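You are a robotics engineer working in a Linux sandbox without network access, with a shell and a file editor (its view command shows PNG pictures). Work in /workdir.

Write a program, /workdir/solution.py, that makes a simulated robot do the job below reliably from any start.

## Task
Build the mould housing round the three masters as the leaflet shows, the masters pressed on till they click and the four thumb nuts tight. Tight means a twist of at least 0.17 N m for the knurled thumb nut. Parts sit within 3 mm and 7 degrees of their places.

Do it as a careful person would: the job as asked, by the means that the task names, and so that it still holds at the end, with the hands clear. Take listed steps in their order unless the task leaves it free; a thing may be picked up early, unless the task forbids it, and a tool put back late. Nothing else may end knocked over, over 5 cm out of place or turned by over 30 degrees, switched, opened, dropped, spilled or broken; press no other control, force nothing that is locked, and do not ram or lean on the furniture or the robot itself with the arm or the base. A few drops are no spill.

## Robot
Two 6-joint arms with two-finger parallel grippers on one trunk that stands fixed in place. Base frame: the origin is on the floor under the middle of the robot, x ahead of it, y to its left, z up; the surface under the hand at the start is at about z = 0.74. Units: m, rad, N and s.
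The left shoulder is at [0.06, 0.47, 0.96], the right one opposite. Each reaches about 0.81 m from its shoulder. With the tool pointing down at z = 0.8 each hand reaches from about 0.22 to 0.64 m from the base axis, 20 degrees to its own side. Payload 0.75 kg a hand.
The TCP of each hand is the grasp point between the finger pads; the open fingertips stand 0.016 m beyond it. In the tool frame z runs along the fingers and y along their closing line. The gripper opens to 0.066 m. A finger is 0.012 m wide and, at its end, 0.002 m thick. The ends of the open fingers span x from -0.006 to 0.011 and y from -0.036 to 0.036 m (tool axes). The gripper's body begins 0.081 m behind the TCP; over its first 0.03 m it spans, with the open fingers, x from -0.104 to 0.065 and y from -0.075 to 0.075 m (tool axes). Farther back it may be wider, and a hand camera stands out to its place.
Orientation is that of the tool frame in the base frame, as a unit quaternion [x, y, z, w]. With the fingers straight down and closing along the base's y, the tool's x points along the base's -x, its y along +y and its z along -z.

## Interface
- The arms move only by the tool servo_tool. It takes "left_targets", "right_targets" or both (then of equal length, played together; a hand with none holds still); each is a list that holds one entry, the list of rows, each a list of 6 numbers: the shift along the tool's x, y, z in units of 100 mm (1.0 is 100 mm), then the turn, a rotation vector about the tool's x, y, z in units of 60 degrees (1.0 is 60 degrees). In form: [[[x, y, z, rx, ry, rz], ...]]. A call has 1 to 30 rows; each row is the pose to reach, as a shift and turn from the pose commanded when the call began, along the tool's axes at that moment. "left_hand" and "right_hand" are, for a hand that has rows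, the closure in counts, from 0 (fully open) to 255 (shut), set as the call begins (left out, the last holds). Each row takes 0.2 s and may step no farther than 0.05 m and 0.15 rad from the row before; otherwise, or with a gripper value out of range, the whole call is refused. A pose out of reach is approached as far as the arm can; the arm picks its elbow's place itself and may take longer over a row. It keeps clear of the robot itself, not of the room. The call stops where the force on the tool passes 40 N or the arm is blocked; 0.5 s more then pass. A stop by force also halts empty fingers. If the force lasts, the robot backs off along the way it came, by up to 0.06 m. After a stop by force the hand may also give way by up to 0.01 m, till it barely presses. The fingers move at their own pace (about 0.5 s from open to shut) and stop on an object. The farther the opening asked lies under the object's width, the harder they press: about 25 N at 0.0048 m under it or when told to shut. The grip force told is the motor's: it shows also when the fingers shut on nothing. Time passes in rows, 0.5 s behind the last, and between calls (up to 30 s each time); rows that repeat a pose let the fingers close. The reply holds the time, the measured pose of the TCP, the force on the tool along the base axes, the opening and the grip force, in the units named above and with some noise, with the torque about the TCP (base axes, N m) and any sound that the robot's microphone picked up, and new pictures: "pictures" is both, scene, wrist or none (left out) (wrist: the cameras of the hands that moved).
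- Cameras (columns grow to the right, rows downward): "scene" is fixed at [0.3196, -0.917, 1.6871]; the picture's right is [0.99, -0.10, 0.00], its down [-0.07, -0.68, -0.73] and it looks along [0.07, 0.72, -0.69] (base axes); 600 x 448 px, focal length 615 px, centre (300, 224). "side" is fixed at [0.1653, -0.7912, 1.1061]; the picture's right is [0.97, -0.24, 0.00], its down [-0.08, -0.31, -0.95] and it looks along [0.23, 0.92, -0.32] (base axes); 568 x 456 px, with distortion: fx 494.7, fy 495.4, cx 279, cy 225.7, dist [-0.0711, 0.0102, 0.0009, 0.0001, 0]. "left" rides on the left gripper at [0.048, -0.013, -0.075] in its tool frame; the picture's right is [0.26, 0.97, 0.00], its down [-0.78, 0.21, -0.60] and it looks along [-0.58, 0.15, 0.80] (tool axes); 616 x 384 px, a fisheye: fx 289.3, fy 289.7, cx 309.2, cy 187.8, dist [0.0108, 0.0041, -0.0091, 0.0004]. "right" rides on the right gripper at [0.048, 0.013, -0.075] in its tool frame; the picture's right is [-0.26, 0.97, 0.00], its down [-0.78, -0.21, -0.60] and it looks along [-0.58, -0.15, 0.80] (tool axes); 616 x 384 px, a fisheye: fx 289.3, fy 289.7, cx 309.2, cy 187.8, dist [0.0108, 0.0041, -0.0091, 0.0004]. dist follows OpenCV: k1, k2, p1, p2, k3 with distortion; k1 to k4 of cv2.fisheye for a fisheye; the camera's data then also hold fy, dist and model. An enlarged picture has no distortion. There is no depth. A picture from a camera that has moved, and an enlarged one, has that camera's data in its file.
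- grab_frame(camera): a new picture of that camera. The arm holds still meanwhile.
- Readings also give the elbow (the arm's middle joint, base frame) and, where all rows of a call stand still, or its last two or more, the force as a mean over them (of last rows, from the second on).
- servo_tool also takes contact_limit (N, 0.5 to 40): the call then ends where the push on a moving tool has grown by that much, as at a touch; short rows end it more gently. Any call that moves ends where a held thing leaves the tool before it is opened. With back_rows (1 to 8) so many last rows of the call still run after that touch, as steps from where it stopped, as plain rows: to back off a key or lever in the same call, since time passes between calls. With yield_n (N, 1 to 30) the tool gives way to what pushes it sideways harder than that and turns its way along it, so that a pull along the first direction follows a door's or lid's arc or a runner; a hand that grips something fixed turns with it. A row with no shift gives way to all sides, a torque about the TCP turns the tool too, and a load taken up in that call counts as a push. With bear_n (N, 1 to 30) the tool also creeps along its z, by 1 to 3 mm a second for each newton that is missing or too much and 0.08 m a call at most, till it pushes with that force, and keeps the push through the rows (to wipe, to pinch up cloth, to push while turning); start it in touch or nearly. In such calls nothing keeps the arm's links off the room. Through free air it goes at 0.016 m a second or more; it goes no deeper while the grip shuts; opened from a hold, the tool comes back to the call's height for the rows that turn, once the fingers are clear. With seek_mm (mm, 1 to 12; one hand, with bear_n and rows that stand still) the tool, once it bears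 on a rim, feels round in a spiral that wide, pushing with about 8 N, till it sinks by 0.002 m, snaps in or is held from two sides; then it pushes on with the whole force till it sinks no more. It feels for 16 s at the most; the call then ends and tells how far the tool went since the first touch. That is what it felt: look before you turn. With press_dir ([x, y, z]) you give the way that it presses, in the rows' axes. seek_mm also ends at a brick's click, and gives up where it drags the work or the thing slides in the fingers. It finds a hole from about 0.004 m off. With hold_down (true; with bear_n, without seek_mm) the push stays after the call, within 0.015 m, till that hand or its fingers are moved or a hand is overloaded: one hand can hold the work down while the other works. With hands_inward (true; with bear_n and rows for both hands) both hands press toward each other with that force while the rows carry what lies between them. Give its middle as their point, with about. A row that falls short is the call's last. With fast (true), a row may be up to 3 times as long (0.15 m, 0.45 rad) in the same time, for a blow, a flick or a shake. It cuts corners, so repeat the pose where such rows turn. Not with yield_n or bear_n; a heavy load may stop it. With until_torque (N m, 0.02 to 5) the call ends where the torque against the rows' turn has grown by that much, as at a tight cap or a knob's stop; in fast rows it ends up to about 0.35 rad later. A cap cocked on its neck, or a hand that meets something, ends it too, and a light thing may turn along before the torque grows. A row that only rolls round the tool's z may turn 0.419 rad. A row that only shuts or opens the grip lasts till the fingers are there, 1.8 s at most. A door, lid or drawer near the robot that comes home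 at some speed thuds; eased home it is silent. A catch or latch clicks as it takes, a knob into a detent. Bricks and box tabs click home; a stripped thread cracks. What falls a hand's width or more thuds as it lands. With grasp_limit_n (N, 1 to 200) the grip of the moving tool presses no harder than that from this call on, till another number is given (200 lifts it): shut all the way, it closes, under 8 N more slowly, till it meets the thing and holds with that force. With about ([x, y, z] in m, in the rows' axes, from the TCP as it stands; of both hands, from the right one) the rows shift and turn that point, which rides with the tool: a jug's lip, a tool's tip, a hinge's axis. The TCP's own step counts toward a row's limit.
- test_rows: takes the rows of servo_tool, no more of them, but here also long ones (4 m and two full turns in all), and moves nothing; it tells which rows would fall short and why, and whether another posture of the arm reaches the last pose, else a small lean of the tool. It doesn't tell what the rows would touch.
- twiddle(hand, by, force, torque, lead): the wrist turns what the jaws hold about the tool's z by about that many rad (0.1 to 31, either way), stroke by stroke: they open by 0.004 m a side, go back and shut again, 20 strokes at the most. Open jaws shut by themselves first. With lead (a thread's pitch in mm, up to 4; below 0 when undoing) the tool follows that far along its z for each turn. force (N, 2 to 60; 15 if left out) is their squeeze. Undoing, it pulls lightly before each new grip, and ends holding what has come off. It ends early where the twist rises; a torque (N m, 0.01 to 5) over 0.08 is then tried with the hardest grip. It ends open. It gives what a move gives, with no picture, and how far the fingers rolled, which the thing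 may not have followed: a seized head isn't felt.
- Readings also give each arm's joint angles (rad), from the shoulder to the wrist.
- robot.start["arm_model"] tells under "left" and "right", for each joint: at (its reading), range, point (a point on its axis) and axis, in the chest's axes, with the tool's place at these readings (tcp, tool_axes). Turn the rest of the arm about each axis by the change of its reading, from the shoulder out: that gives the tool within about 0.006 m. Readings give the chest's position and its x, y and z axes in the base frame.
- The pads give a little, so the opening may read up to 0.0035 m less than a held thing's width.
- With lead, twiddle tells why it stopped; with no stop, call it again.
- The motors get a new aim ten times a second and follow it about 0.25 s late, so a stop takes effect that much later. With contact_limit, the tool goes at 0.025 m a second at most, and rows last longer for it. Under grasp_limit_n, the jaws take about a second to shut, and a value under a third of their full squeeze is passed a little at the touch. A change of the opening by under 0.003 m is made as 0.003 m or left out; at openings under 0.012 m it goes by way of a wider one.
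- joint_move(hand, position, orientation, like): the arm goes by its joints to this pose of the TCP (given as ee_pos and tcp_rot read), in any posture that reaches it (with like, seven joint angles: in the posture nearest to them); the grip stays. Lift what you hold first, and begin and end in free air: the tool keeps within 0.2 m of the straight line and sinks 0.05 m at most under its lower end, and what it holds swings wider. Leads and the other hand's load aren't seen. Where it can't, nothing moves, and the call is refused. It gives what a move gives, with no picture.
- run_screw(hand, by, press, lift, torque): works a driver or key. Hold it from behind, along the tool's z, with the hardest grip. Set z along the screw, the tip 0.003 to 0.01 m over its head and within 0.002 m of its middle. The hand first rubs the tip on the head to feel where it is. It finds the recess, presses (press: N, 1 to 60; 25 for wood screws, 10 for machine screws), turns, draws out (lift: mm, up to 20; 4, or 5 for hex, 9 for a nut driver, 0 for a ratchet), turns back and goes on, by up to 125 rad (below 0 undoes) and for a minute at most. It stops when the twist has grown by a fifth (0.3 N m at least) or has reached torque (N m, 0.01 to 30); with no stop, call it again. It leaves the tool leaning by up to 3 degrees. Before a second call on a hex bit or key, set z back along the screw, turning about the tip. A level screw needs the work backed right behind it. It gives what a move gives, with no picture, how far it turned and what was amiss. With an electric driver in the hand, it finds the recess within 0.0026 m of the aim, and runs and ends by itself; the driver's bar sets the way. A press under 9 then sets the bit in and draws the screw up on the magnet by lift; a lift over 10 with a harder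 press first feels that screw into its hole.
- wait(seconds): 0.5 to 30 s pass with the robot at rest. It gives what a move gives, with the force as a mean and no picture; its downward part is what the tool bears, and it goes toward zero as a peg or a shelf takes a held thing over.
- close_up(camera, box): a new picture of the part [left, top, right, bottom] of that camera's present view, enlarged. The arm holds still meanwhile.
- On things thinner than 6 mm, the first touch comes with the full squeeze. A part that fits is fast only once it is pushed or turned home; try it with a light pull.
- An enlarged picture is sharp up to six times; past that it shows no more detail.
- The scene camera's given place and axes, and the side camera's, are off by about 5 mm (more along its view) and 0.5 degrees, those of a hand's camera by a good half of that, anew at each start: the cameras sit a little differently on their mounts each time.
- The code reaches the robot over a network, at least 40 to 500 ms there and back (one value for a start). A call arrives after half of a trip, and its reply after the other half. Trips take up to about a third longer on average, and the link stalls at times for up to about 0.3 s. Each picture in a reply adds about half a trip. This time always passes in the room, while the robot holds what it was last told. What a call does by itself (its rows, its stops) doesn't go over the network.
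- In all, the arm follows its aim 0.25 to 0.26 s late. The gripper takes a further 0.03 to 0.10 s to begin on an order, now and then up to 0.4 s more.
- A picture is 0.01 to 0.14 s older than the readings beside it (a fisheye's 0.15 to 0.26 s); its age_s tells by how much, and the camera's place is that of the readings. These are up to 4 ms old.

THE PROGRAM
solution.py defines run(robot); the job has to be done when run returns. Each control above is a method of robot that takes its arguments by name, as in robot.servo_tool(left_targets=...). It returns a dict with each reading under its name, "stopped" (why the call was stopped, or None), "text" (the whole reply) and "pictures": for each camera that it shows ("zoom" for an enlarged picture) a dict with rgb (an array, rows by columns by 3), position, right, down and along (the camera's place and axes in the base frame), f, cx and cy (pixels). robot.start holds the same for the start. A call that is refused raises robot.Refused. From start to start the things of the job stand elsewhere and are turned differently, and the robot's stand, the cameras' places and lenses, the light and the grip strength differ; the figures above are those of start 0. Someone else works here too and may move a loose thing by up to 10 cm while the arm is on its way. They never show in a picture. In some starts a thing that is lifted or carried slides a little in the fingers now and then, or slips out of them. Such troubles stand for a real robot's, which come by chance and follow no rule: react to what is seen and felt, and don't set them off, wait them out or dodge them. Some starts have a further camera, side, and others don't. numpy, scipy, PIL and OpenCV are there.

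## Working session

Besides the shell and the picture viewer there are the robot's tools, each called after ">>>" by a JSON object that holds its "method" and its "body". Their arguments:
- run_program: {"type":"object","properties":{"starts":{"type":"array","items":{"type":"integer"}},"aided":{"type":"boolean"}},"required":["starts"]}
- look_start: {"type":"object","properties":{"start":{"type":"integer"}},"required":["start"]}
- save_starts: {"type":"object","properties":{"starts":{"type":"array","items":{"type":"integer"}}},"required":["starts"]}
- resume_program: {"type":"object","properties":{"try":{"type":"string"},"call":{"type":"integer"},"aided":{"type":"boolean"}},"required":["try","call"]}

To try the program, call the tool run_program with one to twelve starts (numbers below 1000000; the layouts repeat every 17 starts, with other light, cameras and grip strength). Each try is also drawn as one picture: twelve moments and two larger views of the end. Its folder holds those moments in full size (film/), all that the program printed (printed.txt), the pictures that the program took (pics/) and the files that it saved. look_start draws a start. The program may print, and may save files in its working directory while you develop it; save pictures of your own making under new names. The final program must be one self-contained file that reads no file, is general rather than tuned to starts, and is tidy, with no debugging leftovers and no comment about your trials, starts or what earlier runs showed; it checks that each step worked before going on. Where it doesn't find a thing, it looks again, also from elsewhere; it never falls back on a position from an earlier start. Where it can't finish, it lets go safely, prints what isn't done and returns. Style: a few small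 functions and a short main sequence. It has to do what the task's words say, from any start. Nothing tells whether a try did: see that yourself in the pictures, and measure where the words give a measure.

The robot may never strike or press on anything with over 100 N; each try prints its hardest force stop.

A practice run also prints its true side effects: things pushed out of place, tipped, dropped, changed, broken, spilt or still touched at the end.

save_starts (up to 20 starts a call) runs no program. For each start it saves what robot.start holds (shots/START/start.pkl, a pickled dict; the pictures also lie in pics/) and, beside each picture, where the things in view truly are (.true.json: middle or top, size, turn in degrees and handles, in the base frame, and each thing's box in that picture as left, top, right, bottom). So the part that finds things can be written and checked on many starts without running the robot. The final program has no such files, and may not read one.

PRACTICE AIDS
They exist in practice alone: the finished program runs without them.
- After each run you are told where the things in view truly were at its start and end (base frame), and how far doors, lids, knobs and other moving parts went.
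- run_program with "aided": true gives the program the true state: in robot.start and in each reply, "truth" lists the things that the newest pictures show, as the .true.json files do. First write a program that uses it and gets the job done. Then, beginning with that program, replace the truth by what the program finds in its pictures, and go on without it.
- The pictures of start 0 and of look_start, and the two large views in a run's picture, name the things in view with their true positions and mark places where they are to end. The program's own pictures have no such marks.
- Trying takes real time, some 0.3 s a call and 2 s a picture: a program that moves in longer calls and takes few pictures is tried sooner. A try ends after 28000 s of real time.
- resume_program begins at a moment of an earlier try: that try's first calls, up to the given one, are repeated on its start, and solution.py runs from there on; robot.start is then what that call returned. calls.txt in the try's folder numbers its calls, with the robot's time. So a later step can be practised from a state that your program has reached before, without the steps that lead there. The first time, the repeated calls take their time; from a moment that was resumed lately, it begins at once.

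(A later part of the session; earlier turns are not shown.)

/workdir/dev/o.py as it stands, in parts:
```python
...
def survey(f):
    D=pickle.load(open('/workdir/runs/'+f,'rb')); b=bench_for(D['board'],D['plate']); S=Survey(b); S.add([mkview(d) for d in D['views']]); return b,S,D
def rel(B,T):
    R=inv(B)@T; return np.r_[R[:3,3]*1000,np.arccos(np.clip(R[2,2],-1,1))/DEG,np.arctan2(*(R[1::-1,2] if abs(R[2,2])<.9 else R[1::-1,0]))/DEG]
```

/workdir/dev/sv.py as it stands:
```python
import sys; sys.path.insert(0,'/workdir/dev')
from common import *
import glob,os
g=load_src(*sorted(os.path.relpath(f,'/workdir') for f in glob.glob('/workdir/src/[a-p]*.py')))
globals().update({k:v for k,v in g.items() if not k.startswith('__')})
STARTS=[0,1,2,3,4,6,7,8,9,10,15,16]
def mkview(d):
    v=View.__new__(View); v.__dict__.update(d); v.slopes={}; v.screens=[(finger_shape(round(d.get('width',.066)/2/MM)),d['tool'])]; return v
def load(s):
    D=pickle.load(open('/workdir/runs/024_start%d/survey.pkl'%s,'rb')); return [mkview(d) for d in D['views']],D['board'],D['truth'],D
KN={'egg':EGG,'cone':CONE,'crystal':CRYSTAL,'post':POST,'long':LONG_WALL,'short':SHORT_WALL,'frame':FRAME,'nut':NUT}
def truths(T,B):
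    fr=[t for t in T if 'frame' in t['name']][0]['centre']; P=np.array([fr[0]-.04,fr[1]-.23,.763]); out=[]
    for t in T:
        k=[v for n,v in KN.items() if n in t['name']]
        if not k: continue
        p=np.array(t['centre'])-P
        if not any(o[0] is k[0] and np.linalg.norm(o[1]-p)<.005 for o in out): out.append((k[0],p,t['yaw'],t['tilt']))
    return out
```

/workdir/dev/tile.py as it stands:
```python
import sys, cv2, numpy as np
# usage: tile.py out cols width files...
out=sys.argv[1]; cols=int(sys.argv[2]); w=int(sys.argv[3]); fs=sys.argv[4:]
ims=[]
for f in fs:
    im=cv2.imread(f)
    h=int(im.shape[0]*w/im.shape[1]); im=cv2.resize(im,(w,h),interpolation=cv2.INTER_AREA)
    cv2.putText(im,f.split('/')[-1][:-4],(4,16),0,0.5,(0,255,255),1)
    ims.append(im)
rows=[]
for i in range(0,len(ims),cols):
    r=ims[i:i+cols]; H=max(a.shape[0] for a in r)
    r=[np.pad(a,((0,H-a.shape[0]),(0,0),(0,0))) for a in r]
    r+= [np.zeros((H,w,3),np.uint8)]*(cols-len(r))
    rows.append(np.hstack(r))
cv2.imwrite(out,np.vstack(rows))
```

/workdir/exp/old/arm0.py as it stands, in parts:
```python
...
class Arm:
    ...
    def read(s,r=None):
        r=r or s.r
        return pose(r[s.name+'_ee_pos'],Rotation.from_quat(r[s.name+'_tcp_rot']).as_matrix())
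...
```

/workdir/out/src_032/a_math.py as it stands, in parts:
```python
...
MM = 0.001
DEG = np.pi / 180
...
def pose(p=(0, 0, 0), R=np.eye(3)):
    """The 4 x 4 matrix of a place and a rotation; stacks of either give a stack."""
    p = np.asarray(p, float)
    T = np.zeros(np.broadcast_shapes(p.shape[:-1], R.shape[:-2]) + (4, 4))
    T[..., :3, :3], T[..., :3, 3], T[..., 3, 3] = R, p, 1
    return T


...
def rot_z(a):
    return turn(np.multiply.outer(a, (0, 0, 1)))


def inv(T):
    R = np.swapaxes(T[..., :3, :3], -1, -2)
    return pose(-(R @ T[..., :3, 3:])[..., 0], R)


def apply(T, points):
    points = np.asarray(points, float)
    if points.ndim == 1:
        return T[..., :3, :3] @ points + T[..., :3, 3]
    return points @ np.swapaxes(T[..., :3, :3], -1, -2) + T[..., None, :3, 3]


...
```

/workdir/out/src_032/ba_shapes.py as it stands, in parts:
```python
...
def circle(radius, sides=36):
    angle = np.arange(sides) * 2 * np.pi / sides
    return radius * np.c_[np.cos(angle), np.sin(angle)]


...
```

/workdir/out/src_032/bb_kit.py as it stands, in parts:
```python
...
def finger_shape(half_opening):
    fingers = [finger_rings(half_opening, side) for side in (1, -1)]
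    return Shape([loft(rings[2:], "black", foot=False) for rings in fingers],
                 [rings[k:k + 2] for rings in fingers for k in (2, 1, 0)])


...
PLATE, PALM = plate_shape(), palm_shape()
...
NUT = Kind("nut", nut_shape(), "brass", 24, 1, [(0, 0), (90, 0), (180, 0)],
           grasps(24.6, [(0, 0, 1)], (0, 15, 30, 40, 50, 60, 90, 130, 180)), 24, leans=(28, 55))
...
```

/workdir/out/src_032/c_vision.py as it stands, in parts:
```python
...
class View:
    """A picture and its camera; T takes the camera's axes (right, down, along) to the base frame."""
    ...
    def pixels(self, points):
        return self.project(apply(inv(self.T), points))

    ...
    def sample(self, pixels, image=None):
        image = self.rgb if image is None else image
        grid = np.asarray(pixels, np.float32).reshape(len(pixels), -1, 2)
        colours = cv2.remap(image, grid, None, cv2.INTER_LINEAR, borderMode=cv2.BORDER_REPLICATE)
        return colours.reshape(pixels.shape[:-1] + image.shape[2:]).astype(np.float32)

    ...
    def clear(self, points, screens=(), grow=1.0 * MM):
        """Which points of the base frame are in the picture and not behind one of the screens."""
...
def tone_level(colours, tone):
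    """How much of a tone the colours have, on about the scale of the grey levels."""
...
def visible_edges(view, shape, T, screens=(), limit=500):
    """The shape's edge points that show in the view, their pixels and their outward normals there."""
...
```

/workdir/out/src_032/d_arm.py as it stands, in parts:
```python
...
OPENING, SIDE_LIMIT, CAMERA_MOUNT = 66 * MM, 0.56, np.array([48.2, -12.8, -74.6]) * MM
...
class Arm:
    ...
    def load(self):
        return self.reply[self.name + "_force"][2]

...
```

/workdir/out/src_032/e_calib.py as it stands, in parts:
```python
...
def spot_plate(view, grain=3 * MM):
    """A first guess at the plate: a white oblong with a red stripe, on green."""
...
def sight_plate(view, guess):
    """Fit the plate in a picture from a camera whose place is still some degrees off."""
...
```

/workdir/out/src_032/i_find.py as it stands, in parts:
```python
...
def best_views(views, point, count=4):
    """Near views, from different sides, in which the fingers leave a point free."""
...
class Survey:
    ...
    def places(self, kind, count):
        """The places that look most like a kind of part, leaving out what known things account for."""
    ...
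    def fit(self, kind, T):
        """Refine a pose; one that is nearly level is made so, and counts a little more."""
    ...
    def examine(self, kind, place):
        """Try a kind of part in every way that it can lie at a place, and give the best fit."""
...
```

```bash
cd /workdir; cat dev/o.py; grep -n -A1 STOCK runs/032_start56/log.txt | cut -c1-420; ls runs/032_start56/survey*; cat dev/t_find.py | head -50
```

```text
exec(open('/workdir/dev/sv.py').read())
def obs(run,n):
    o=pickle.load(open('/workdir/runs/%s/o%03d.pkl'%(run,n),'rb')); o['v']=mkview(dict(o['view'],tool=o['tool'],width=o['width'])); o['k']=[k for k in KIT if k.name==o['kind']][0]; return o
def bench_for(B,P=None):
    b=Bench.__new__(Bench); b.board=B; b.plate=B if P is None else P; b.things=[]; b.arms=[]; b.blind=False; return b
def survey(f):
    D=pickle.load(open('/workdir/runs/'+f,'rb')); b=bench_for(D['board'],D['plate']); S=Survey(b); S.add([mkview(d) for d in D['views']]); return b,S,D
def rel(B,T):
    R=inv(B)@T; return np.r_[R[:3,3]*1000,np.arccos(np.clip(R[2,2],-1,1))/DEG,np.arctan2(*(R[1::-1,2] if abs(R[2,2])<.9 else R[1::-1,0]))/DEG]
1:[107 189] STOCK 30 views; missing [('nut', 1)] cpu 43
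2-[107 189]    frame [39, 231, 3, 0, 0]; short wall [-86, -224, 10, 0, 0]; short wall [-31, -224, 10, 0, 0]; long wall [24, -224, 10, 0, 0]; long wall [80, -225, 10, 0, 0]; egg [-136, -20, 5, 0, 2]; crystal [-99, 97, -1, 90, -34]; cone [-136, 40, 6, 0, -3]; nut [-55, -327, -6, 0, -167]; nut [-179, -362, -11, 90, 78]; nut [-157, -63, -6, 0, 0]; post [-104, 228, 12, 0, 66]; post [-179, 190, 12, 0, -2]; post [-166, 141,
--
58:[363 523] STOCK 30 views; missing [('nut', 1)] cpu 78
59-[363 523]    frame [39, 231, 3, 0, 0]; short wall [-86, -226, 10, 0, 0]; short wall [-31, -223, 10, 0, 0]; long wall [24, -223, 10, 0, 0]; long wall [79, -224, 10, 0, 0]; nut [-56, -327, -5, 0, 0]; nut [-179, -365, -11, 90, 88]; nut [-156, -61, -6, 0, 1]; post [-104, 229, 12, 0, 65]; post [-179, 191, 12, 0, -2]; post [-166, 142, 12, 0, 5]; post [-160, 380, -11, 90, 92]; cone [-156, 96, 6, 0, 0]
--
83:[545 772] STOCK 30 views; missing [('nut', 1)] cpu 109
84-[545 772]    frame [38, 231, 3, 0, 0]; short wall [-86, -226, 10, 0, 0]; short wall [-31, -223, 10, 0, 0]; long wall [24, -223, 10, 0, 0]; long wall [79, -224, 10, 0, 0]; nut [-55, -327, -5, 0, -150]; nut [-179, -364, -11, 90, 86]; nut [-156, -61, -6, 0, 3]; post [-104, 229, 12, 0, 66]; post [-179, 191, 12, 0, -1]; post [-166, 142, 12, 0, 5]; post [-160, 381, -11, 90, 91]; cone [-1, -37, 18, 0, 1]
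--
165:[1066 1379] STOCK 30 views; missing [('nut', 1)] cpu 144
166-[1066 1379]    frame [39, 231, 3, 0, 0]; short wall [-86, -226, 10, 0, 0]; short wall [-145, 259, 10, 0, -150]; nut [-55, -327, -5, 0, -150]; nut [-179, -363, -11, 90, 81]; nut [-156, -61, -6, 0, -4]
--
289:[1682 2081] STOCK 30 views; missing [('nut', 1)] cpu 173
290-[1682 2081]    nut [-178, -361, -11, 90, -92]; nut [35, 89, 61, 0, 0]
--
337:[1934 2492] STOCK 30 views; missing [('nut', 1)] cpu 196
338-[1934 2492]    
--
342:[2005 2613] STOCK 30 views; missing [('nut', 1)] cpu 217
343-[2005 2613]    
runs/032_start56/survey1066.pkl
runs/032_start56/survey107.pkl
runs/032_start56/survey1682.pkl
runs/032_start56/survey1934.pkl
runs/032_start56/survey2005.pkl
runs/032_start56/survey363.pkl
runs/032_start56/survey545.pkl
exec(open('/workdir/dev/sv.py').read())
import time,types,functools
def bench_for(B):
    b=Bench.__new__(Bench); b.board=b.plate=B; b.things=[]; b.arms=[]; b.blind=False; return b
_acc=Survey.accept; REJ=[]
def acc(self,kind,fit,*a):
    r=_acc(self,kind,fit,*a); (REJ if not r else ACC).append(round(float(fit.support),2))
    if not r and VERB: print('   rej',kind.name,(inv(self.bench.board)@fit.T)[:3,3]*1000,fit.support)
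    return r
VERB=os.environ.get('V')
Survey.accept=acc
for s in map(int,sys.argv[1:]):
    V,B,T,D=load(s); t0=time.time(); b=bench_for(B); S=Survey(b); S.add(V); TR=truths(T,B); REJ=[]; ACC=[]
    for kind,T0 in HOMES: S.accept(kind,S.fit(kind,B@T0),FAIR_MATCH)
    for kind in KIT: S.search(kind,[],lambda p:(print('   again',kind.name,apply(inv(B),p)*1000),[])[1])
    print('== start',s,'time %.1f'%(time.time()-t0),'min acc',min(ACC),'rej',REJ)
    for kind,p,yaw,tl in TR:
        c=min([t for t in b.things if t.kind is kind],key=lambda t:np.linalg.norm((inv(B)@t.T)[:3,3]-p)); q=inv(B)@c.T
        tilt=np.degrees(np.arccos(np.clip(abs(q[2,2]) if kind.flips==2 else q[2,2],-1,1))); d=(q[:3,3]-p)*1000
        if np.linalg.norm(d)>3 or abs(tilt-tl)>3 or tl not in (0,90,105,108): print('  %-10s at %s tilt %d: err %s tilt %.0f'%(kind.name,np.round(p*1000),tl,d.round(1),tilt))
```

```bash
cd /workdir; cat src/c_vision.py
```

```text
# ---------------------------------------------------------------- pictures

class View:
    """A picture and its camera; T takes the camera's axes (right, down, along) to the base frame."""

    def __init__(self, picture):
        self.rgb = picture["rgb"]
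        axes = np.c_[picture["right"], picture["down"], picture["along"]]
        self.T = pose(picture["position"], Rotation.from_matrix(axes).as_matrix())
        self.focal = np.array([picture["f"], picture.get("fy", picture["f"])])
        self.centre = np.array([picture["cx"], picture["cy"]]) - 0.5
        self.fisheye = picture.get("model") == "fisheye"
        self.dist = picture.get("dist", np.zeros(4))
        self.size = np.array(self.rgb.shape[1::-1])
        self.screens, self.slopes = [], {}

    def bend(self, a):
        k = self.dist
        if self.fisheye:
            return a * (1 + a ** 2 * (k[0] + a ** 2 * (k[1] + a ** 2 * (k[2] + a ** 2 * k[3]))))
        return a * (1 + a ** 2 * (k[0] + a ** 2 * k[1]))

    def project(self, points):
        """Pixels of points given in the camera's axes."""
        off = np.maximum(np.hypot(points[..., 0], points[..., 1]), 1e-9)
        if self.fisheye:
            a = np.minimum(np.arctan2(off, points[..., 2]), 1.4)
        else:
            a = np.minimum(off / np.maximum(points[..., 2], 1e-6), 1.7)
        return points[..., :2] * (self.bend(a) / off)[..., None] * self.focal + self.centre

    def pixels(self, points):
        return self.project(apply(inv(self.T), points))

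    def rays(self, pixels):
        """Directions in the base frame in which these pixels look."""
        flat = (np.asarray(pixels, float) - self.centre) / self.focal
        bent = np.maximum(np.linalg.norm(flat, axis=-1, keepdims=True), 1e-9)
        a = bent
        for _ in range(5):
            a = a + bent - self.bend(a)
        a = a if self.fisheye else np.arctan(a)
        return np.concatenate([flat / bent * np.sin(a), np.cos(a)], -1) @ self.T[:3, :3].T

    def ground(self, pixels, height):
        """Where the pixels' rays meet a level plane."""
        rays = self.rays(pixels)
        return self.T[:3, 3] + rays * (height - self.T[2, 3]) / np.minimum(rays[..., 2:], -1e-3)

    def inside(self, pixels, margin=3):
        return ((pixels > margin) & (pixels < self.size - 1 - margin)).all(-1)

    def sample(self, pixels, image=None):
        image = self.rgb if image is None else image
        grid = np.asarray(pixels, np.float32).reshape(len(pixels), -1, 2)
        colours = cv2.remap(image, grid, None, cv2.INTER_LINEAR, borderMode=cv2.BORDER_REPLICATE)
        return colours.reshape(pixels.shape[:-1] + image.shape[2:]).astype(np.float32)

    def shows(self, grid, screens=()):
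        """Where a fine grid of points is not hidden."""
        coarse = grid[1::3, 1::3]
        seen = self.clear(coarse.reshape(-1, 3), screens, 3 * MM).reshape(coarse.shape[:2]).astype(np.uint8)
        return cv2.resize(seen, grid.shape[1::-1], interpolation=cv2.INTER_NEAREST) > 0

    def slope(self, tone, blur):
        """The gradient of a tone's level, or of the brightness."""
        if (tone, blur) not in self.slopes:
            blurred = cv2.GaussianBlur(self.rgb.astype(np.float32), (0, 0), 0.7 * blur)
            level = tone_level(blurred, TONES[tone]) if tone else blurred.mean(2)
            self.slopes[tone, blur] = np.dstack(np.gradient(level)[::-1]) * blur
        return self.slopes[tone, blur]

    def clear(self, points, screens=(), grow=1.0 * MM):
        """Which points of the base frame are in the picture and not behind one of the screens."""
        seen = self.inside(self.pixels(points))
        for shape, T in list(screens) + self.screens:
            back = inv(T)
            seen[seen] = ~shape.hides(apply(back, self.T[:3, 3]), apply(back, points[seen]), grow)
        return seen


def tone_level(colours, tone):
    """How much of a tone the colours have, on about the scale of the grey levels."""
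    r, g, b = np.moveaxis(colours, -1, 0)
    light = 40 + (r + g + b) / 3
    if tone == "white":
        return np.minimum(np.minimum(r, g), b)
    if tone == "black":
        return -1.5 * np.maximum(np.maximum(r, g), b)
    excess = {"red": r - np.maximum(g, b), "orange": r - b, "purple": (r + b) / 2 - g,
              "brass": (r + g) / 2 - b, "blue": b - r}[tone]
    return 120 * excess / light


def visible_edges(view, shape, T, screens=(), limit=500):
    """The shape's edge points that show in the view, their pixels and their outward normals there."""
    edges, eye = shape.edges, apply(inv(T), view.T[:3, 3])
    sight = unit(eye - edges["at"])
    a, b = (sight * edges["face"]).sum(1), (sight * edges["other"]).sum(1)
    outline = (a > 0) != (b > 0)
    shows = np.choose(edges["kind"], [outline, (a > 0) | (b > 0), a > 0.1])
    shows &= np.abs((sight * edges["along"]).sum(1)) < 0.97
    edges, outline = edges[shows], outline[shows]
    shows = view.clear(apply(T, edges["at"]), screens)
    shows[shows] = ~shape.hides(eye, edges["at"][shows], -0.15 * MM)
    keep = np.flatnonzero(shows)[::int(shows.sum() // limit) + 1]
    edges = edges[keep]
    edges["tone"][~outline[keep] & (edges["kind"] == CREASE) & (edges["tone"] != 1)] = 0
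    local = inv(view.T) @ T
    at = view.project(apply(local, edges["at"]))
    normal = unit(view.project(apply(local, edges["at"] + 0.1 * MM * edges["along"])) - at) @ [[0, -1], [1, 0]]
    outward = np.where((edges["kind"] == MARK)[:, None] | (edges["tone"] == 1)[:, None],
                       edges["other"], edges["face"] + edges["other"])
    outward = view.project(apply(local, edges["at"] + 0.1 * MM * outward)) - at
    return edges, at, normal * np.where((outward * normal).sum(1) < 0, -1, 1)[:, None]


def edge_strength(view, edges, at, normal, reach):
    """Contrast across each edge point, for every pixel from -reach to reach along its normal."""
    steps = np.arange(-reach - 1, reach + 2)
    line = at[:, None] + steps[:, None] * normal[:, None]
    side = normal[:, None, ::-1] * [1, -1]
    colours = sum(view.sample(line + k * side) for k in (-1.5, 0, 1.5)) / 3
    strength = np.linalg.norm(colours[:, 2:] - colours[:, :-2], axis=2) / np.sqrt(3)
    for tone in set(edges["tone"]) - {0}:
        mine = edges["tone"] == tone
        level = tone_level(colours[mine], TONES[tone])
        strength[mine] = np.maximum(level[:, :-2] - level[:, 2:], 0)
    return strength * view.inside(line[:, 1:-1], 1)


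def edge_peaks(strength, count=4):
    """Offsets and weights of the strongest steps in each row."""
    left, mid, right = strength[:, :-2], strength[:, 1:-1], strength[:, 2:]
    height = np.where((mid > left) & (mid >= right) & (mid > 4), mid, 0)
    offset = np.arange(mid.shape[1]) - mid.shape[1] // 2 + 0.5 * (right - left) / np.maximum(2 * mid - left - right, 1e-3)
    best = np.argsort(-height, 1)[:, :count]
    height = np.take_along_axis(height, best, 1)
    return np.take_along_axis(offset, best, 1), height ** 2 / (height ** 2 + 15 ** 2)


def edge_rates(view, T, points, normal):
    """How far the edge points move along their normals for each small motion of the pose."""
    local = inv(view.T) @ T
    at = view.project(apply(local, points))
    moves = [np.broadcast_to(axis, points.shape) for axis in np.eye(3)] + [np.cross(axis, points) for axis in np.eye(3)]
    moved = view.project(apply(local, points + 1e-5 * np.array(moves)))
    return ((moved - at) * normal).sum(2).T / 1e-5


class Fit:
    """A pose found in pictures: support is the share of the edge points that were seen where expected."""

    def __init__(self, T, support=0.0, count=0, information=None):
        self.T, self.support, self.count, self.information = T, support, count, information


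def fit_pose(views, shape, T, spread, screens=(), reaches=(14, 7, 4)):
    """Refine a shape's pose on its edges; spread is the doubt (6 x 6 covariance) in its own axes."""
    prior, expected = np.linalg.inv(spread), T
    for reach in reaches:
        rates, offsets, weights, tones = [], [], [], []
        for view in views:
            edges, at, normal = visible_edges(view, shape, T, screens)
            if len(edges):
                offset, weight = edge_peaks(edge_strength(view, edges, at, normal, reach))
                rates.append(edge_rates(view, T, edges["at"], normal))
                offsets.append(offset)
                weights.append(weight)
                tones.append(edges["tone"])
        if sum(map(len, rates)) < 12:
            return Fit(expected, information=prior)
        rates, offsets, weights, tones = map(np.concatenate, (rates, offsets, weights, tones))
        drift, step = to_vector(inv(expected) @ T), np.zeros(6)
        for width in np.geomspace(reach / 2.5, max(reach / 8, 0.6), 7):
            miss = offsets - (rates @ step)[:, None]
            share = weights * np.exp(-0.5 * (miss / width) ** 2)
            share /= share.sum(1, keepdims=True) + 0.1
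            trust = share.sum(1) / (2.5 * width) ** 2
            information = rates.T @ (rates * trust[:, None])
            pull = rates.T @ (share * offsets).sum(1) / (2.5 * width) ** 2
            step = np.linalg.solve(information + prior, pull - prior @ drift)
        T = T @ from_vector(step)
    leeway = np.maximum(0.3 * MM * np.linalg.norm(rates[:, :3], axis=1), 1)[:, None]
    found = (weights * np.exp(-0.5 * ((offsets - (rates @ step)[:, None]) / leeway) ** 2)).max(1)
    support = np.average(found, weights=np.where((tones == 0) & (leeway[:, 0] > 1), 0.3, 1))
    return Fit(T, support, len(rates), information)


def slid(views, shape, T, slides, blur, screens=()):
    """How well a shape's edges match after the best of some shifts, and its pose then."""
    score, count = np.zeros(len(slides)), 20
    for view in views:
        edges, at, normal = visible_edges(view, shape, T, screens, 150)
        offsets = view.pixels(T[:3, 3] + slides) - view.pixels(T[:3, 3])
        count += len(edges)
        for tone in set(edges["tone"]):
            mine = edges["tone"] == tone
            pixels = at[mine] + offsets[:, None]
            fall = -(view.sample(pixels, view.slope(tone, blur)) * normal[mine]).sum(2)
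            score += (np.clip(fall if tone else 0.6 * abs(fall), 0, 20 if tone else 10) * view.inside(pixels)).sum(1)
    return score.max() / count, pose(slides[score.argmax()]) @ T


def nudged(view, shape, guesses, reach):
    """The guess whose edges match best when it is slid across the picture by up to reach pixels."""
    stride, middle = max(reach // 18, 2), guesses[0][:3, 3]
    rays = view.rays(view.pixels(middle) + np.mgrid[-reach:reach + 1:stride, -reach:reach + 1:stride].reshape(2, -1).T)
    slides = view.T[:3, 3] + rays * np.linalg.norm(middle - view.T[:3, 3]) - middle
    return best_of(slid([view], shape, T, slides, stride) for T in guesses)[1]
```

```bash
cd /workdir; cat > out/x1.py <<'E'
exec(open('/workdir/dev/o.py').read())
b,S,D=survey('032_start56/survey1934.pkl')
B=b.board; print(B[:3,3])
p=apply(B,np.array([-195,20,-14])*MM)
vs=best_views(S.views,p,6)
ims=[]
for k,v in enumerate(vs):
    c=v.pixels(p).astype(int); im=cv2.copyMakeBorder(v.rgb,60,60,60,60,0)[c[1]:c[1]+120,c[0]:c[0]+120]
    ims.append(cv2.resize(im,(360,360),interpolation=cv2.INTER_CUBIC)[...,::-1]); print(k,[i for i,w in enumerate(S.views) if w is v],np.linalg.norm(v.T[:3,3]-p))
while len(ims)<6: ims.append(np.zeros((360,360,3),np.uint8))
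cv2.imwrite('out/t.jpg',np.vstack([np.hstack(ims[:3]),np.hstack(ims[3:])]))
for pl in S.places(NUT,7): 
    f=S.examine(NUT,pl); print((apply(inv(B),pl)*1000).round(),rel(B,f.T).round(),'%.2f'%f.support)
f=S.examine(NUT,p); print(rel(B,f.T).round(),f.support)
E
python3 out/x1.py
```

```text
[0.472 0.037 0.763]
0 [12] 0.23819840785299545
1 [23] 0.2601005371518456
2 [6] 0.3002950460336008
3 [4] 0.49617274672599637
4 [18] 0.26135148900798333
5 [17] 0.21622708713940436
[-199.   18.  -12.] [-196.   19.  -14.   33.  161.] 0.46
[  67. -104.  -12.] [ 55. -84.   0.  90. -85.] 0.18
[  89. -116.  -12.] [ 104. -137.  -12.   47.   -8.] 0.15
[ 69. 100. -12.] [ 50. 102.   7.   0.   0.] 0.19
[ -29. -132.  -12.] [ -31. -115.    0.   90.  -40.] 0.11
[ 43. -96. -12.] [ 23. -90.  12.  90.  95.] 0.20
[ 69.  74. -12.] [  61.   67.   12.   90. -177.] 0.17
[-196.   19.  -14.   33.  163.] 0.45976529938399757
```

View /workdir/out/t.jpg

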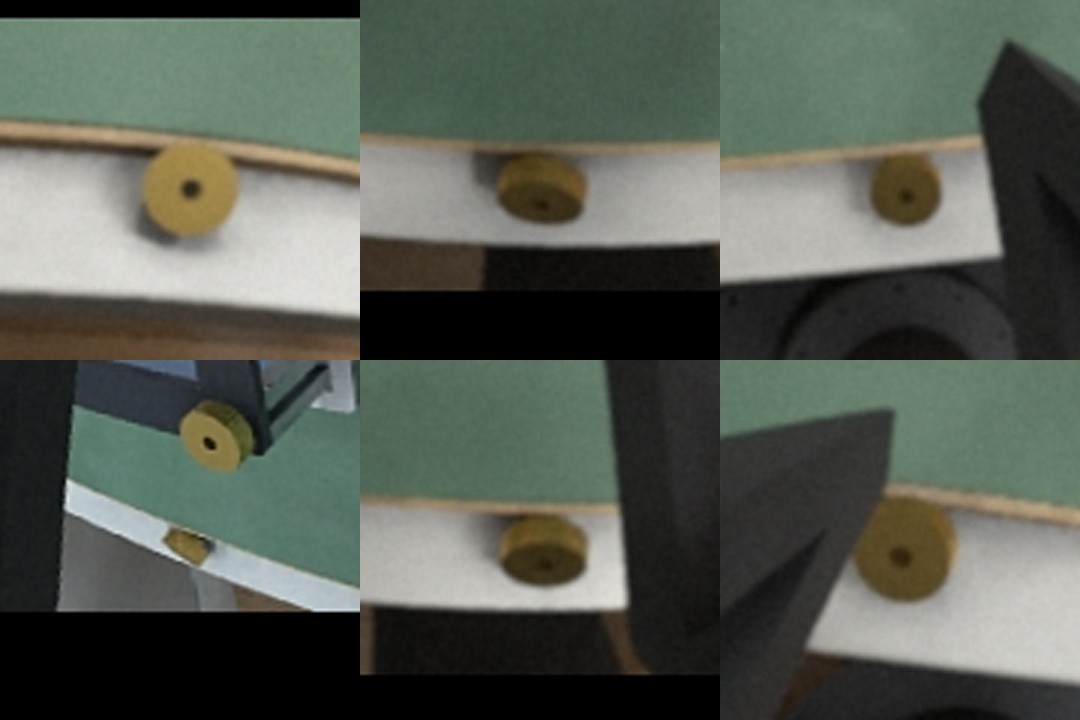

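```bash
cd /workdir; head -8 runs/032_start46/log.txt | cut -c1-200; ls runs/032_start46/pics | head -30 | tr '\n' ' '; cat src/e_calib.py | sed -n 1,100p
```

```text
[12 24] TROUBLE find_plate:1107 < get_ready:1994 < persist:2137 the base plate is not found
[26 53] TROUBLE find_plate:1107 < get_ready:1994 < persist:2137 the base plate is not found
[100 202] STOCK 12 views; missing [] cpu 45
[100 202]    frame [40, 230, 3, 0, 0]; short wall [-85, -225, 10, 0, 0]; short wall [-31, -225, 10, 0, 0]; long wall [25, -224, 10, 0, 0]; long wall [79, -225, 10, 0, 0]; egg [-110, -95, 1, 105, -171]
[100 202] plate [473.5  84.6 762.6   0.    0.   -0.2] res 0.92
[100 202] === slot 0 egg
[100 202]  plan nut [112.   8.  -5.   0.  -0.]  cost 5.3 left angle 30 w 25 cpu 46
[102 225]    1 nut  fit [111.8   8.4  -5.2   0.7   1.1] sup 0.79 88 change [-0.1  0.4  0.3  0.1  0.7  1.4]
000_left.json 000_left.png 000_right.json 000_right.png 000_scene.json 000_scene.png 000_side.json 000_side.png 005_left.json 005_left.png 008_left.json 008_left.png 010_left.json 010_left.png 013_left.json 013_left.png 015_left.json 015_left.png 023_left.json 023_left.png 026_left.json 026_left.png 028_left.json 028_left.png 031_left.json 031_left.png 033_left.json 033_left.png 040_left.json 040_left.png 

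# ---------------------------------------------------------------- calibration on the base plate

PLATE_HEIGHT = 0.763
BENCH_LOW, BENCH_HIGH = np.array([0.2, -0.45]), np.array([0.8, 0.6])


def spot_plate(view, grain=3 * MM):
    """A first guess at the plate: a white oblong with a red stripe, on green."""
    x, y = np.ix_(*(np.arange(low, high, grain) for low, high in zip(BENCH_LOW, BENCH_HIGH)))
    grid = np.stack(np.broadcast_arrays(x, y, PLATE_HEIGHT), -1)
    colours, seen = view.sample(view.pixels(grid)), view.shows(grid)
    r, g, b = np.moveaxis(colours, -1, 0)
    green = g - (r + b) / 2 > 0.08 * (g + 40)
    red = tone_level(colours, "red") > 40
    white = (colours.min(2) > 0.6 * np.percentile(g[seen], 90)) & ~green
    maps = [np.float32(seen * (mask - 0.4)) for mask in (white, green, red)]
    offsets = np.mgrid[-45:46, -45:46].transpose(1, 2, 0) * grain / MM
    best = (-np.inf, None)
    for yaw in np.arange(0, 360, 6) * DEG:
        x, y = np.moveaxis(offsets @ rot_z(yaw)[:2, :2], -1, 0)
        outside = np.maximum(abs(x) - 67.5, abs(y) - 97.5)
        patches = [(outside < -3) & (outside > -22), (outside > 3) & (outside < 22), (abs(x + 62) < 5) & (abs(y) < 55)]
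        score = sum(weight * cv2.filter2D(image, -1, np.float32(patch / patch.sum()))
                    for weight, image, patch in zip((1, 1, 0.7), maps, patches))
        if score.max() > best[0]:
            at = BENCH_LOW + np.array(np.unravel_index(score.argmax(), score.shape)) * grain
            best = score.max(), shift(*at, PLATE_HEIGHT) @ rot_z(yaw)
    return best[1]


def sight_plate(view, guess):
    """Fit the plate in a picture from a camera whose place is still some degrees off."""
    sight = guess[:3, 3] - view.T[:3, 3]
    guesses = [pose(sight * farther) @ about(guess[:3, 3], turn(unit(sight) * roll * DEG)) @ guess
               for farther in (0, -0.05, 0.05) for roll in range(-8, 9, 2)]
    start = nudged(view, PLATE, guesses, int(0.14 * view.focal[0]))
    return fit_pose([view], PLATE, start, doubt(20, 8), reaches=(24, 14, 7, 4))


def fit_fingers(arm, views):
    """Find the camera's true place on the hand from how the fingers look."""
    for view in views:
        view.T, view.screens = arm.eye, []
    starts = [shift(z=z * MM) for z in (0, -4, 4, -8, 8)]
    fits = [fit_pose(views, arm.fingers, nudged(views[0], arm.fingers, [T], 40), doubt(4, 0.002), reaches=(14, 7, 4, 4))
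            for T in starts]
    best = max(fits, key=lambda fit: fit.support)
    if best.support < 0.4:
        raise Trouble("the fingers are not seen")
    return inv(best.T) @ arm.eye


class Calibration:
    """The errors of both arms and the plate's pose, from sightings of the plate."""

    SPREAD = np.r_[np.full(6, 0.03), np.full(3, 1.5 * MM), 0.15 * MM, 0.15 * MM, 0.4 * MM, np.full(3, 0.004)]

    def __init__(self, arms, plate):
        self.arms, self.eyes = arms, [arm.eye for arm in arms]
        self.sightings = [[] for _ in arms]
        self.x = np.r_[plate[:3, 3], np.arctan2(plate[1, 0], plate[0, 0]), np.zeros(15 * len(arms))]

    @property
    def plate(self):
        return pose(self.x[:3]) @ rot_z(self.x[3])

    @staticmethod
    def eye(first, errors):
        return about(FINGERTIP, from_vector(errors[9:])) @ first

    def add(self, arm, view, fit):
        seen = inv(view.T) @ fit.T
        spread = np.linalg.inv(fit.information + np.linalg.inv(doubt(20, 8))) + doubt(0.25, 0.07)
        self.sightings[self.arms.index(arm)].append((view.read, seen, np.linalg.cholesky(np.linalg.inv(spread)).T))

    def misses(self, x):
        plate, own = pose(x[:3]) @ rot_z(x[3]), x[4:].reshape(-1, 15)
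        parts = [(own / self.SPREAD).ravel(), [(x[2] - PLATE_HEIGHT) / 0.005]]
        for arm, eye, errors, sightings in zip(self.arms, self.eyes, own, self.sightings):
            if sightings:
                read, seen, weight = map(np.array, zip(*sightings))
                camera = corrected(arm.shoulder, read, errors[:9]) @ self.eye(eye, errors)
                parts.append((weight @ to_vector(inv(plate) @ camera @ seen)[..., None]).ravel())
        return np.concatenate(parts)

    def solve(self):
        """Least squares in which a sighting counts the less, the worse it agrees with the others."""
        priors = len(self.x) - 3
        for softness in np.geomspace(60, 6, 6):
            miss = self.misses(self.x)
            rates = np.array([self.misses(self.x + 1e-6 * step) - miss for step in np.eye(len(self.x))]).T / 1e-6
            trust = 1 / (1 + (miss[priors:].reshape(-1, 6) ** 2).sum(1) / softness ** 2)
            weight = np.r_[np.ones(priors), trust.repeat(6)]
            self.x = self.x - np.linalg.solve(rates.T @ (rates * weight[:, None]), rates.T @ (miss * weight))
        for arm, eye, errors in zip(self.arms, self.eyes, self.x[4:].reshape(-1, 15)):
            arm.errors, arm.eye = errors[:9], self.eye(eye, errors)
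```

```bash
cd /workdir; cat > out/x1.py <<'E'
exec(open('/workdir/dev/o.py').read())
import json,glob
ims=[]
for f in sorted(glob.glob('/workdir/runs/032_start46/pics/0[0-4]*_left.png'))[1:13]:
    d=json.load(open(f[:-3]+'json')); d['rgb']=cv2.imread(f)[...,::-1].copy()
    for k in list(d):
        if isinstance(d[k],list): d[k]=np.array(d[k])
    v=View(d); tool=v.T@inv(pose(CAMERA_MOUNT,np.array([[.26,.97,0],[-.78,.21,-.6],[-.58,.15,.8]]).T)); v.screens=[(finger_shape(33),tool)]
    g=spot_plate(v); fits=[sight_plate(v,g@rot_z(h)) for h in (0,np.pi)]
    stripes = [apply(fit.T, np.linspace((-62.5, -50, 0), (-62.5, 50, 0), 21) * MM) for fit in fits]
    reds = [(v.clear(s) & (tone_level(v.sample(v.pixels(s)), "red") > 30)).sum() for s in stripes]
    print(f[-12:],g[:3,3].round(3),round(np.arctan2(g[1,0],g[0,0])/DEG),['%.2f'%x.support for x in fits],reds,fits[0].T[:3,3].round(3))
    im=d['rgb'][...,::-1].copy()
    for p in visible_edges(v,PLATE,fits[int(np.argmax(reds))].T)[1]: cv2.circle(im,tuple(p.astype(int)),1,(255,0,255),-1)
    ims.append(im)
cv2.imwrite('out/t.jpg',np.vstack([np.hstack(ims[:3]),np.hstack(ims[3:6])]))
E
python3 out/x1.py; grep -l "plate is not found" runs/0*/log.txt
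```

```text
005_left.png [0.479 0.117 0.763] 0 ['0.47', '0.44'] [np.int64(21), np.int64(0)] [0.48  0.113 0.763]
008_left.png [0.476 0.114 0.763] 0 ['0.51', '0.46'] [np.int64(21), np.int64(0)] [0.476 0.113 0.753]
010_left.png [0.482 0.111 0.763] 0 ['0.51', '0.48'] [np.int64(20), np.int64(0)] [0.477 0.11  0.771]
013_left.png [0.467 0.126 0.763] 0 ['0.44', '0.41'] [np.int64(8), np.int64(0)] [0.477 0.117 0.74 ]
015_left.png [0.479 0.114 0.763] 0 ['0.48', '0.43'] [np.int64(8), np.int64(0)] [0.476 0.114 0.763]
023_left.png [0.479 0.114 0.763] 0 ['0.52', '0.49'] [np.int64(21), np.int64(0)] [0.48  0.113 0.762]
026_left.png [0.476 0.114 0.763] 0 ['0.55', '0.50'] [np.int64(21), np.int64(0)] [0.476 0.113 0.753]
028_left.png [0.482 0.111 0.763] 0 ['0.53', '0.50'] [np.int64(20), np.int64(0)] [0.478 0.11  0.769]
031_left.png [0.47  0.126 0.763] 0 ['0.57', '0.53'] [np.int64(6), np.int64(0)] [0.476 0.117 0.742]
033_left.png [0.479 0.114 0.763] 0 ['0.44', '0.40'] [np.int64(10), np.int64(0)] [0.476 0.113 0.763]
040_left.png [0.479 0.117 0.763] 0 ['0.54', '0.50'] [np.int64(21), np.int64(0)] [0.481 0.113 0.76 ]
043_left.png [0.476 0.114 0.763] 0 ['0.54', '0.50'] [np.int64(21), np.int64(0)] [0.477 0.113 0.752]
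runs/032_start46/log.txt
```

View /workdir/out/t.jpg

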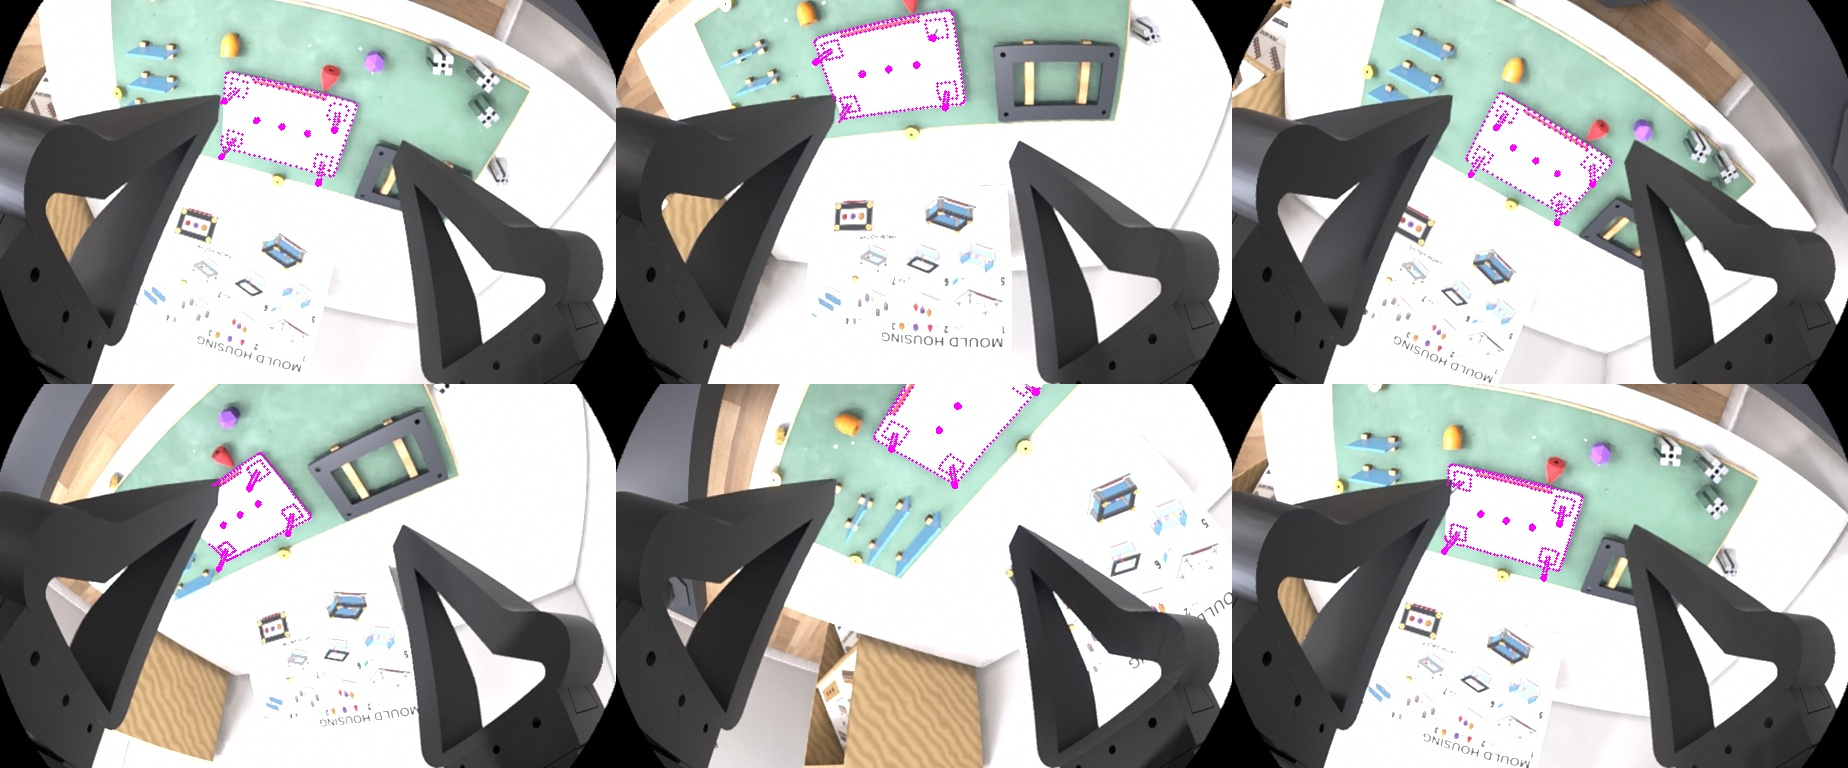

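```bash
cd /workdir; sed -n 4,24p runs/032_start48/log.txt | cut -c1-150; echo ...; grep -n -B9 -A1 TROUBLE runs/032_start56/log.txt | cut -c1-170 | sed -n 1,24p;  grep -n -B12 "egg is not seen" runs/032_start57/log.txt | cut -c1-170
```

```text
[70 142] === slot 0 egg
[70 142]  plan egg [-124.  -98.    1.  105.  -80.]  cost 7.2 right angle 75 w 25 cpu 28
[72 163]    1 egg  fit [-124.8  -97.3   -2.1  105.4  -79.3] sup 0.77 113 change [ 3.1 -0.7 -0.1 -0.9  0.4 -0.1]
[86 178]    2 egg held fit [-126.8  -97.8   32.4  105.4  -79. ] sup 0.77 71 change [-0.5 -0.3 -0.  -0.2 -0.1  0. ]
[86 178]    rest right lean 51 [327.3  86.  771.3]
[89 185]    3 egg held fit [-141.7   -3.4   27.7   23.2   89.5] sup 0.62 73 change [ 2.4 -0.2 -0.6  0.  -0.8 -0.1]
[103 200]    4 egg  fit [-144.1  -14.     5.     0.5   58.7] sup 0.76 68 change [-10.2  -0.5  -0.   -0.2   0.5 -31.4]
[103 200]  plan egg [-144.  -14.    5.    1.   59.]  cost 0.6 left angle 0 w 25 cpu 28
[107 211]    5 egg  fit [-144.6  -18.2    3.5    1.2   56.8] sup 0.66 79 change [-3.9 -1.7 -1.5 -0.2  0.6 -1.9]
[125 229]    6 egg held fit [-144.1  -18.    37.5    1.    71.9] sup 0.62 70 change [-0.4  0.7 -0.  -0.3  0.1  0. ]
[125 229]    seat left lean 0 [ 0.  40.  17.5]
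[128 239]    7 egg held fit [   0.3   38.3   44.5    0.5 -179.9] sup 0.53 70 change [ 0.3  0.   2.5 -0.1  0.3 -0. ]
[129 239]    8 plate [-0.1 -0.3  0.   0.  -0.1] sup 0.70 119
[134 245]     gate h 8.5 stray 0.50 load 1.4 w 22.9
[142 252]     end h 2.9 stray 0.49 load 0.6 w 22.9
[148 257]    9 egg held fit [  2.5  39.9  42.    0.4 179.9] sup 0.54 65 change [-0.2 -0.1  0.4  0.1 -0.6 -0.1]
[149 257]    10 plate [ 0.1 -0.2  0.   0.  -0. ] sup 0.79 128
[163 272]     gate h 4.8 stray 1.66 load 1.9 w 22.9
[171 279]     end h 2.6 stray 0.81 load 1.3 w 22.9
[177 284]    11 egg held fit [   1.3   39.2   42.4    0.1 -179.9] sup 0.53 65 change [ 0.   0.  -0.   0.  -0.1  0. ]
[178 284]    12 plate [ 0.2 -0.4  0.   0.  -0. ] sup 0.78 124
...
47-[272 355]     press h 0.1 stray 0.47 load 17.2 w 21.4
48-[273 356]     press h 0.0 stray 0.24 load 19.6 w 21.4
49-[274 356]     press h 0.0 stray 0.34 load 22.2 w 21.4
50-[275 357]     heard: snap
51-[275 357]     press h -0.9 stray 0.41 load 21.3 w 21.4
52-[284 366]    15 crystal  fit [ -0.9   1.   18.    0.2 -60. ] sup 0.37 207 change [ 0.1  0.  -0.5  0.   0.2 -0.2]
53-[284 366] === slot 2 cone
54-[284 366]  plan cone [-136.   40.    6.    0.   -3.]  cost 1.3 left angle 15 w 24 cpu 48
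55-[287 372]    16 cone  fit [-135.6   40.3    6.     0.    -2.5] sup 0.00 72 change [-0. -0.  0. -0. -0.  0.]
56:[287 372] TROUBLE sight_lying:1632 < pick:1684 < carry:2055 < seat:2074 < fill:2091 < persist:2137 the cone is not where it was
57-[320 432]    17 plate [-1.5  1.9 -0.   0.   0.1] sup 0.59 1483
--
72-[435 592]    24 cone held fit [ -1.3 -37.8  41.3   1.1 104.9] sup 0.45 65 change [-0.   0.1 -0.6 -0.6 -0.5 -0. ]
73-[436 592]    25 plate [-1.7  1.6  0.   0.   0. ] sup 0.86 156
74-[447 602]     gate h 7.1 stray 1.80 load 2.0 w 23.4
75-[458 611]     end h -0.2 stray 0.17 load 6.0 w 23.4
76-[459 612]     press h -0.1 stray 0.21 load 7.0 w 23.4
77-[460 613]     press h -0.2 stray 0.78 load 9.2 w 23.4
78-[461 614]     heard: snap
79-[461 614]     press h -1.0 stray 0.72 load 10.6 w 23.4
80-[469 622]    26 cone  fit [ -2.2 -38.1  18.3   0.1 105. ] sup 0.30 72 change [ 0.4  0.4 -0.2  0.1 -0.1 -0. ]
81:[469 622] TROUBLE seat:2083 < fill:2091 < persist:2137 the cone is not seen in its place
82-[502 683]    27 plate [-1.8  2.5  0.   0.  -0.1] sup 0.56 1273
--
7-[108 204]    2 egg held fit [-137.7  -20.2   36.9    0.4  165. ] sup 0.62 60 change [ 1.3  0.4 -0.5  0.4  0.7  0. ]
8-[108 204]    seat left lean 1 [ 0.  40.  17.5]
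9-[111 214]    3 egg held fit [-0.9 39.6 39.3  0.9 74.6] sup 0.67 59 change [ 0.5  0.2 -0.8 -0.4  0.9  0. ]
10-[112 214]    4 plate [-1.1  0.5 -0.   0.  -0.5] sup 0.34 73
11-[125 224]     gate h 5.7 stray 0.58 load 0.5 w 23.7
12-[135 232]     end h -3.1 stray 1.62 load 8.3 w 24.0
13-[136 232]     press h -3.2 stray 1.53 load 13.1 w 24.0
14-[137 233]     press h -3.3 stray 1.43 load 16.2 w 24.0
15-[138 234]     press h -3.5 stray 1.28 load 19.5 w 24.0
16-[139 235]     heard: snap
17-[139 235]     press h -4.9 stray 1.63 load 22.6 w 24.0
18-[147 242]    5 egg  fit [-0.6 41.5 13.7  0.  75.1] sup 0.57 90 change [ 1.2  1.  -3.8  0.  -0.   0.1]
19:[147 242] TROUBLE seat:2083 < fill:2091 < persist:2137 the egg is not seen in its place
```

```bash
cd /workdir; r=runs/032_start48; q=runs/032_start56; p=runs/032_start57; python3 dev/tile.py out/t.jpg 4 390 $r/s005.jpg $r/s006.jpg $r/s007.jpg $r/s008.jpg $q/s016.jpg $q/s026.jpg $p/s004.jpg $p/s005.jpg; sed -n 1,5p $p/log.txt | cut -c1-140;  awk -F'[][]' '$2>=130 && $2<=143' $r/steps.txt | cut -c1-110
```

```text
[87 171] STOCK 18 views; missing [] cpu 39
[87 171]    frame [40, 230, 3, 0, 0]; short wall [-83, -225, 10, 0, 0]; short wall [-26, -226, 10, 0, -1]; long wall [26, -225, 11, 3, 0]; l
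[87 171] plate [464.7  41.8 760.6   0.    0.   -0.1] res 1.72
[87 171] === slot 0 egg
[87 171]  plan egg [-135.  -23.    5.    0.    0.]  cost 0.9 left angle 0 w 25 cpu 39
[131] l dz -2.0 h 14.3 miss [-0.7 -1.5] rot [-0.1 -0.2 -0.2] load 2.2 w 22.9
[132] l dz -2.0 h 11.3 miss [-0.9  0. ] rot [ 0.3 -0.2 -0.3] load 1.4 w 22.9
[133] l dz -2.0 h 8.7 miss [-1.6  0.9] rot [ 0.6  0.1 -0.2] load 3.3 w 22.9
[134] l dz 0.0 h 8.5 miss [ 0.1 -0.4] rot [ 0.2 -0.3  0.3] load 1.4 w 22.9
[135] l dz -1.5 h 8.3 miss [ 0.8 -0.9] rot [ 0.1 -0.4  0.3] load 2.8 w 22.9
[136] l dz -1.5 h 5.1 miss [-0.6  0.5] rot [ 0.5 -0.   0. ] load 1.0 w 22.9
[137] l dz -1.5 h 3.1 miss [-0.9  1.2] rot [0.6 0.2 0. ] load 1.6 w 22.9
[138] l dz -1.4 h 2.9 miss [0.2 0.3] rot [ 0.3 -0.   0. ] load 3.9 w 22.9
[139] l dz -1.2 h 2.9 miss [0.2 0.3] rot [ 0.3 -0.   0. ] load 3.3 w 22.9
[140] l dz -1.2 h 2.9 miss [0.3 0.2] rot [ 0.3 -0.   0. ] load 4.1 w 22.9
[141] l dz -1.2 h 2.9 miss [0.5 0.1] rot [ 0.2 -0.1  0. ] load 5.7 w 22.9
[142] l dz 7.1 h 2.9 miss [0.5 0.1] rot [ 0.2 -0.1  0. ] load 0.6 w 22.9
[143] l dz 8.0 h 3.3 miss [-2.2  2.6] rot [0.9 0.5 0. ] load -2.3 w 22.9
```

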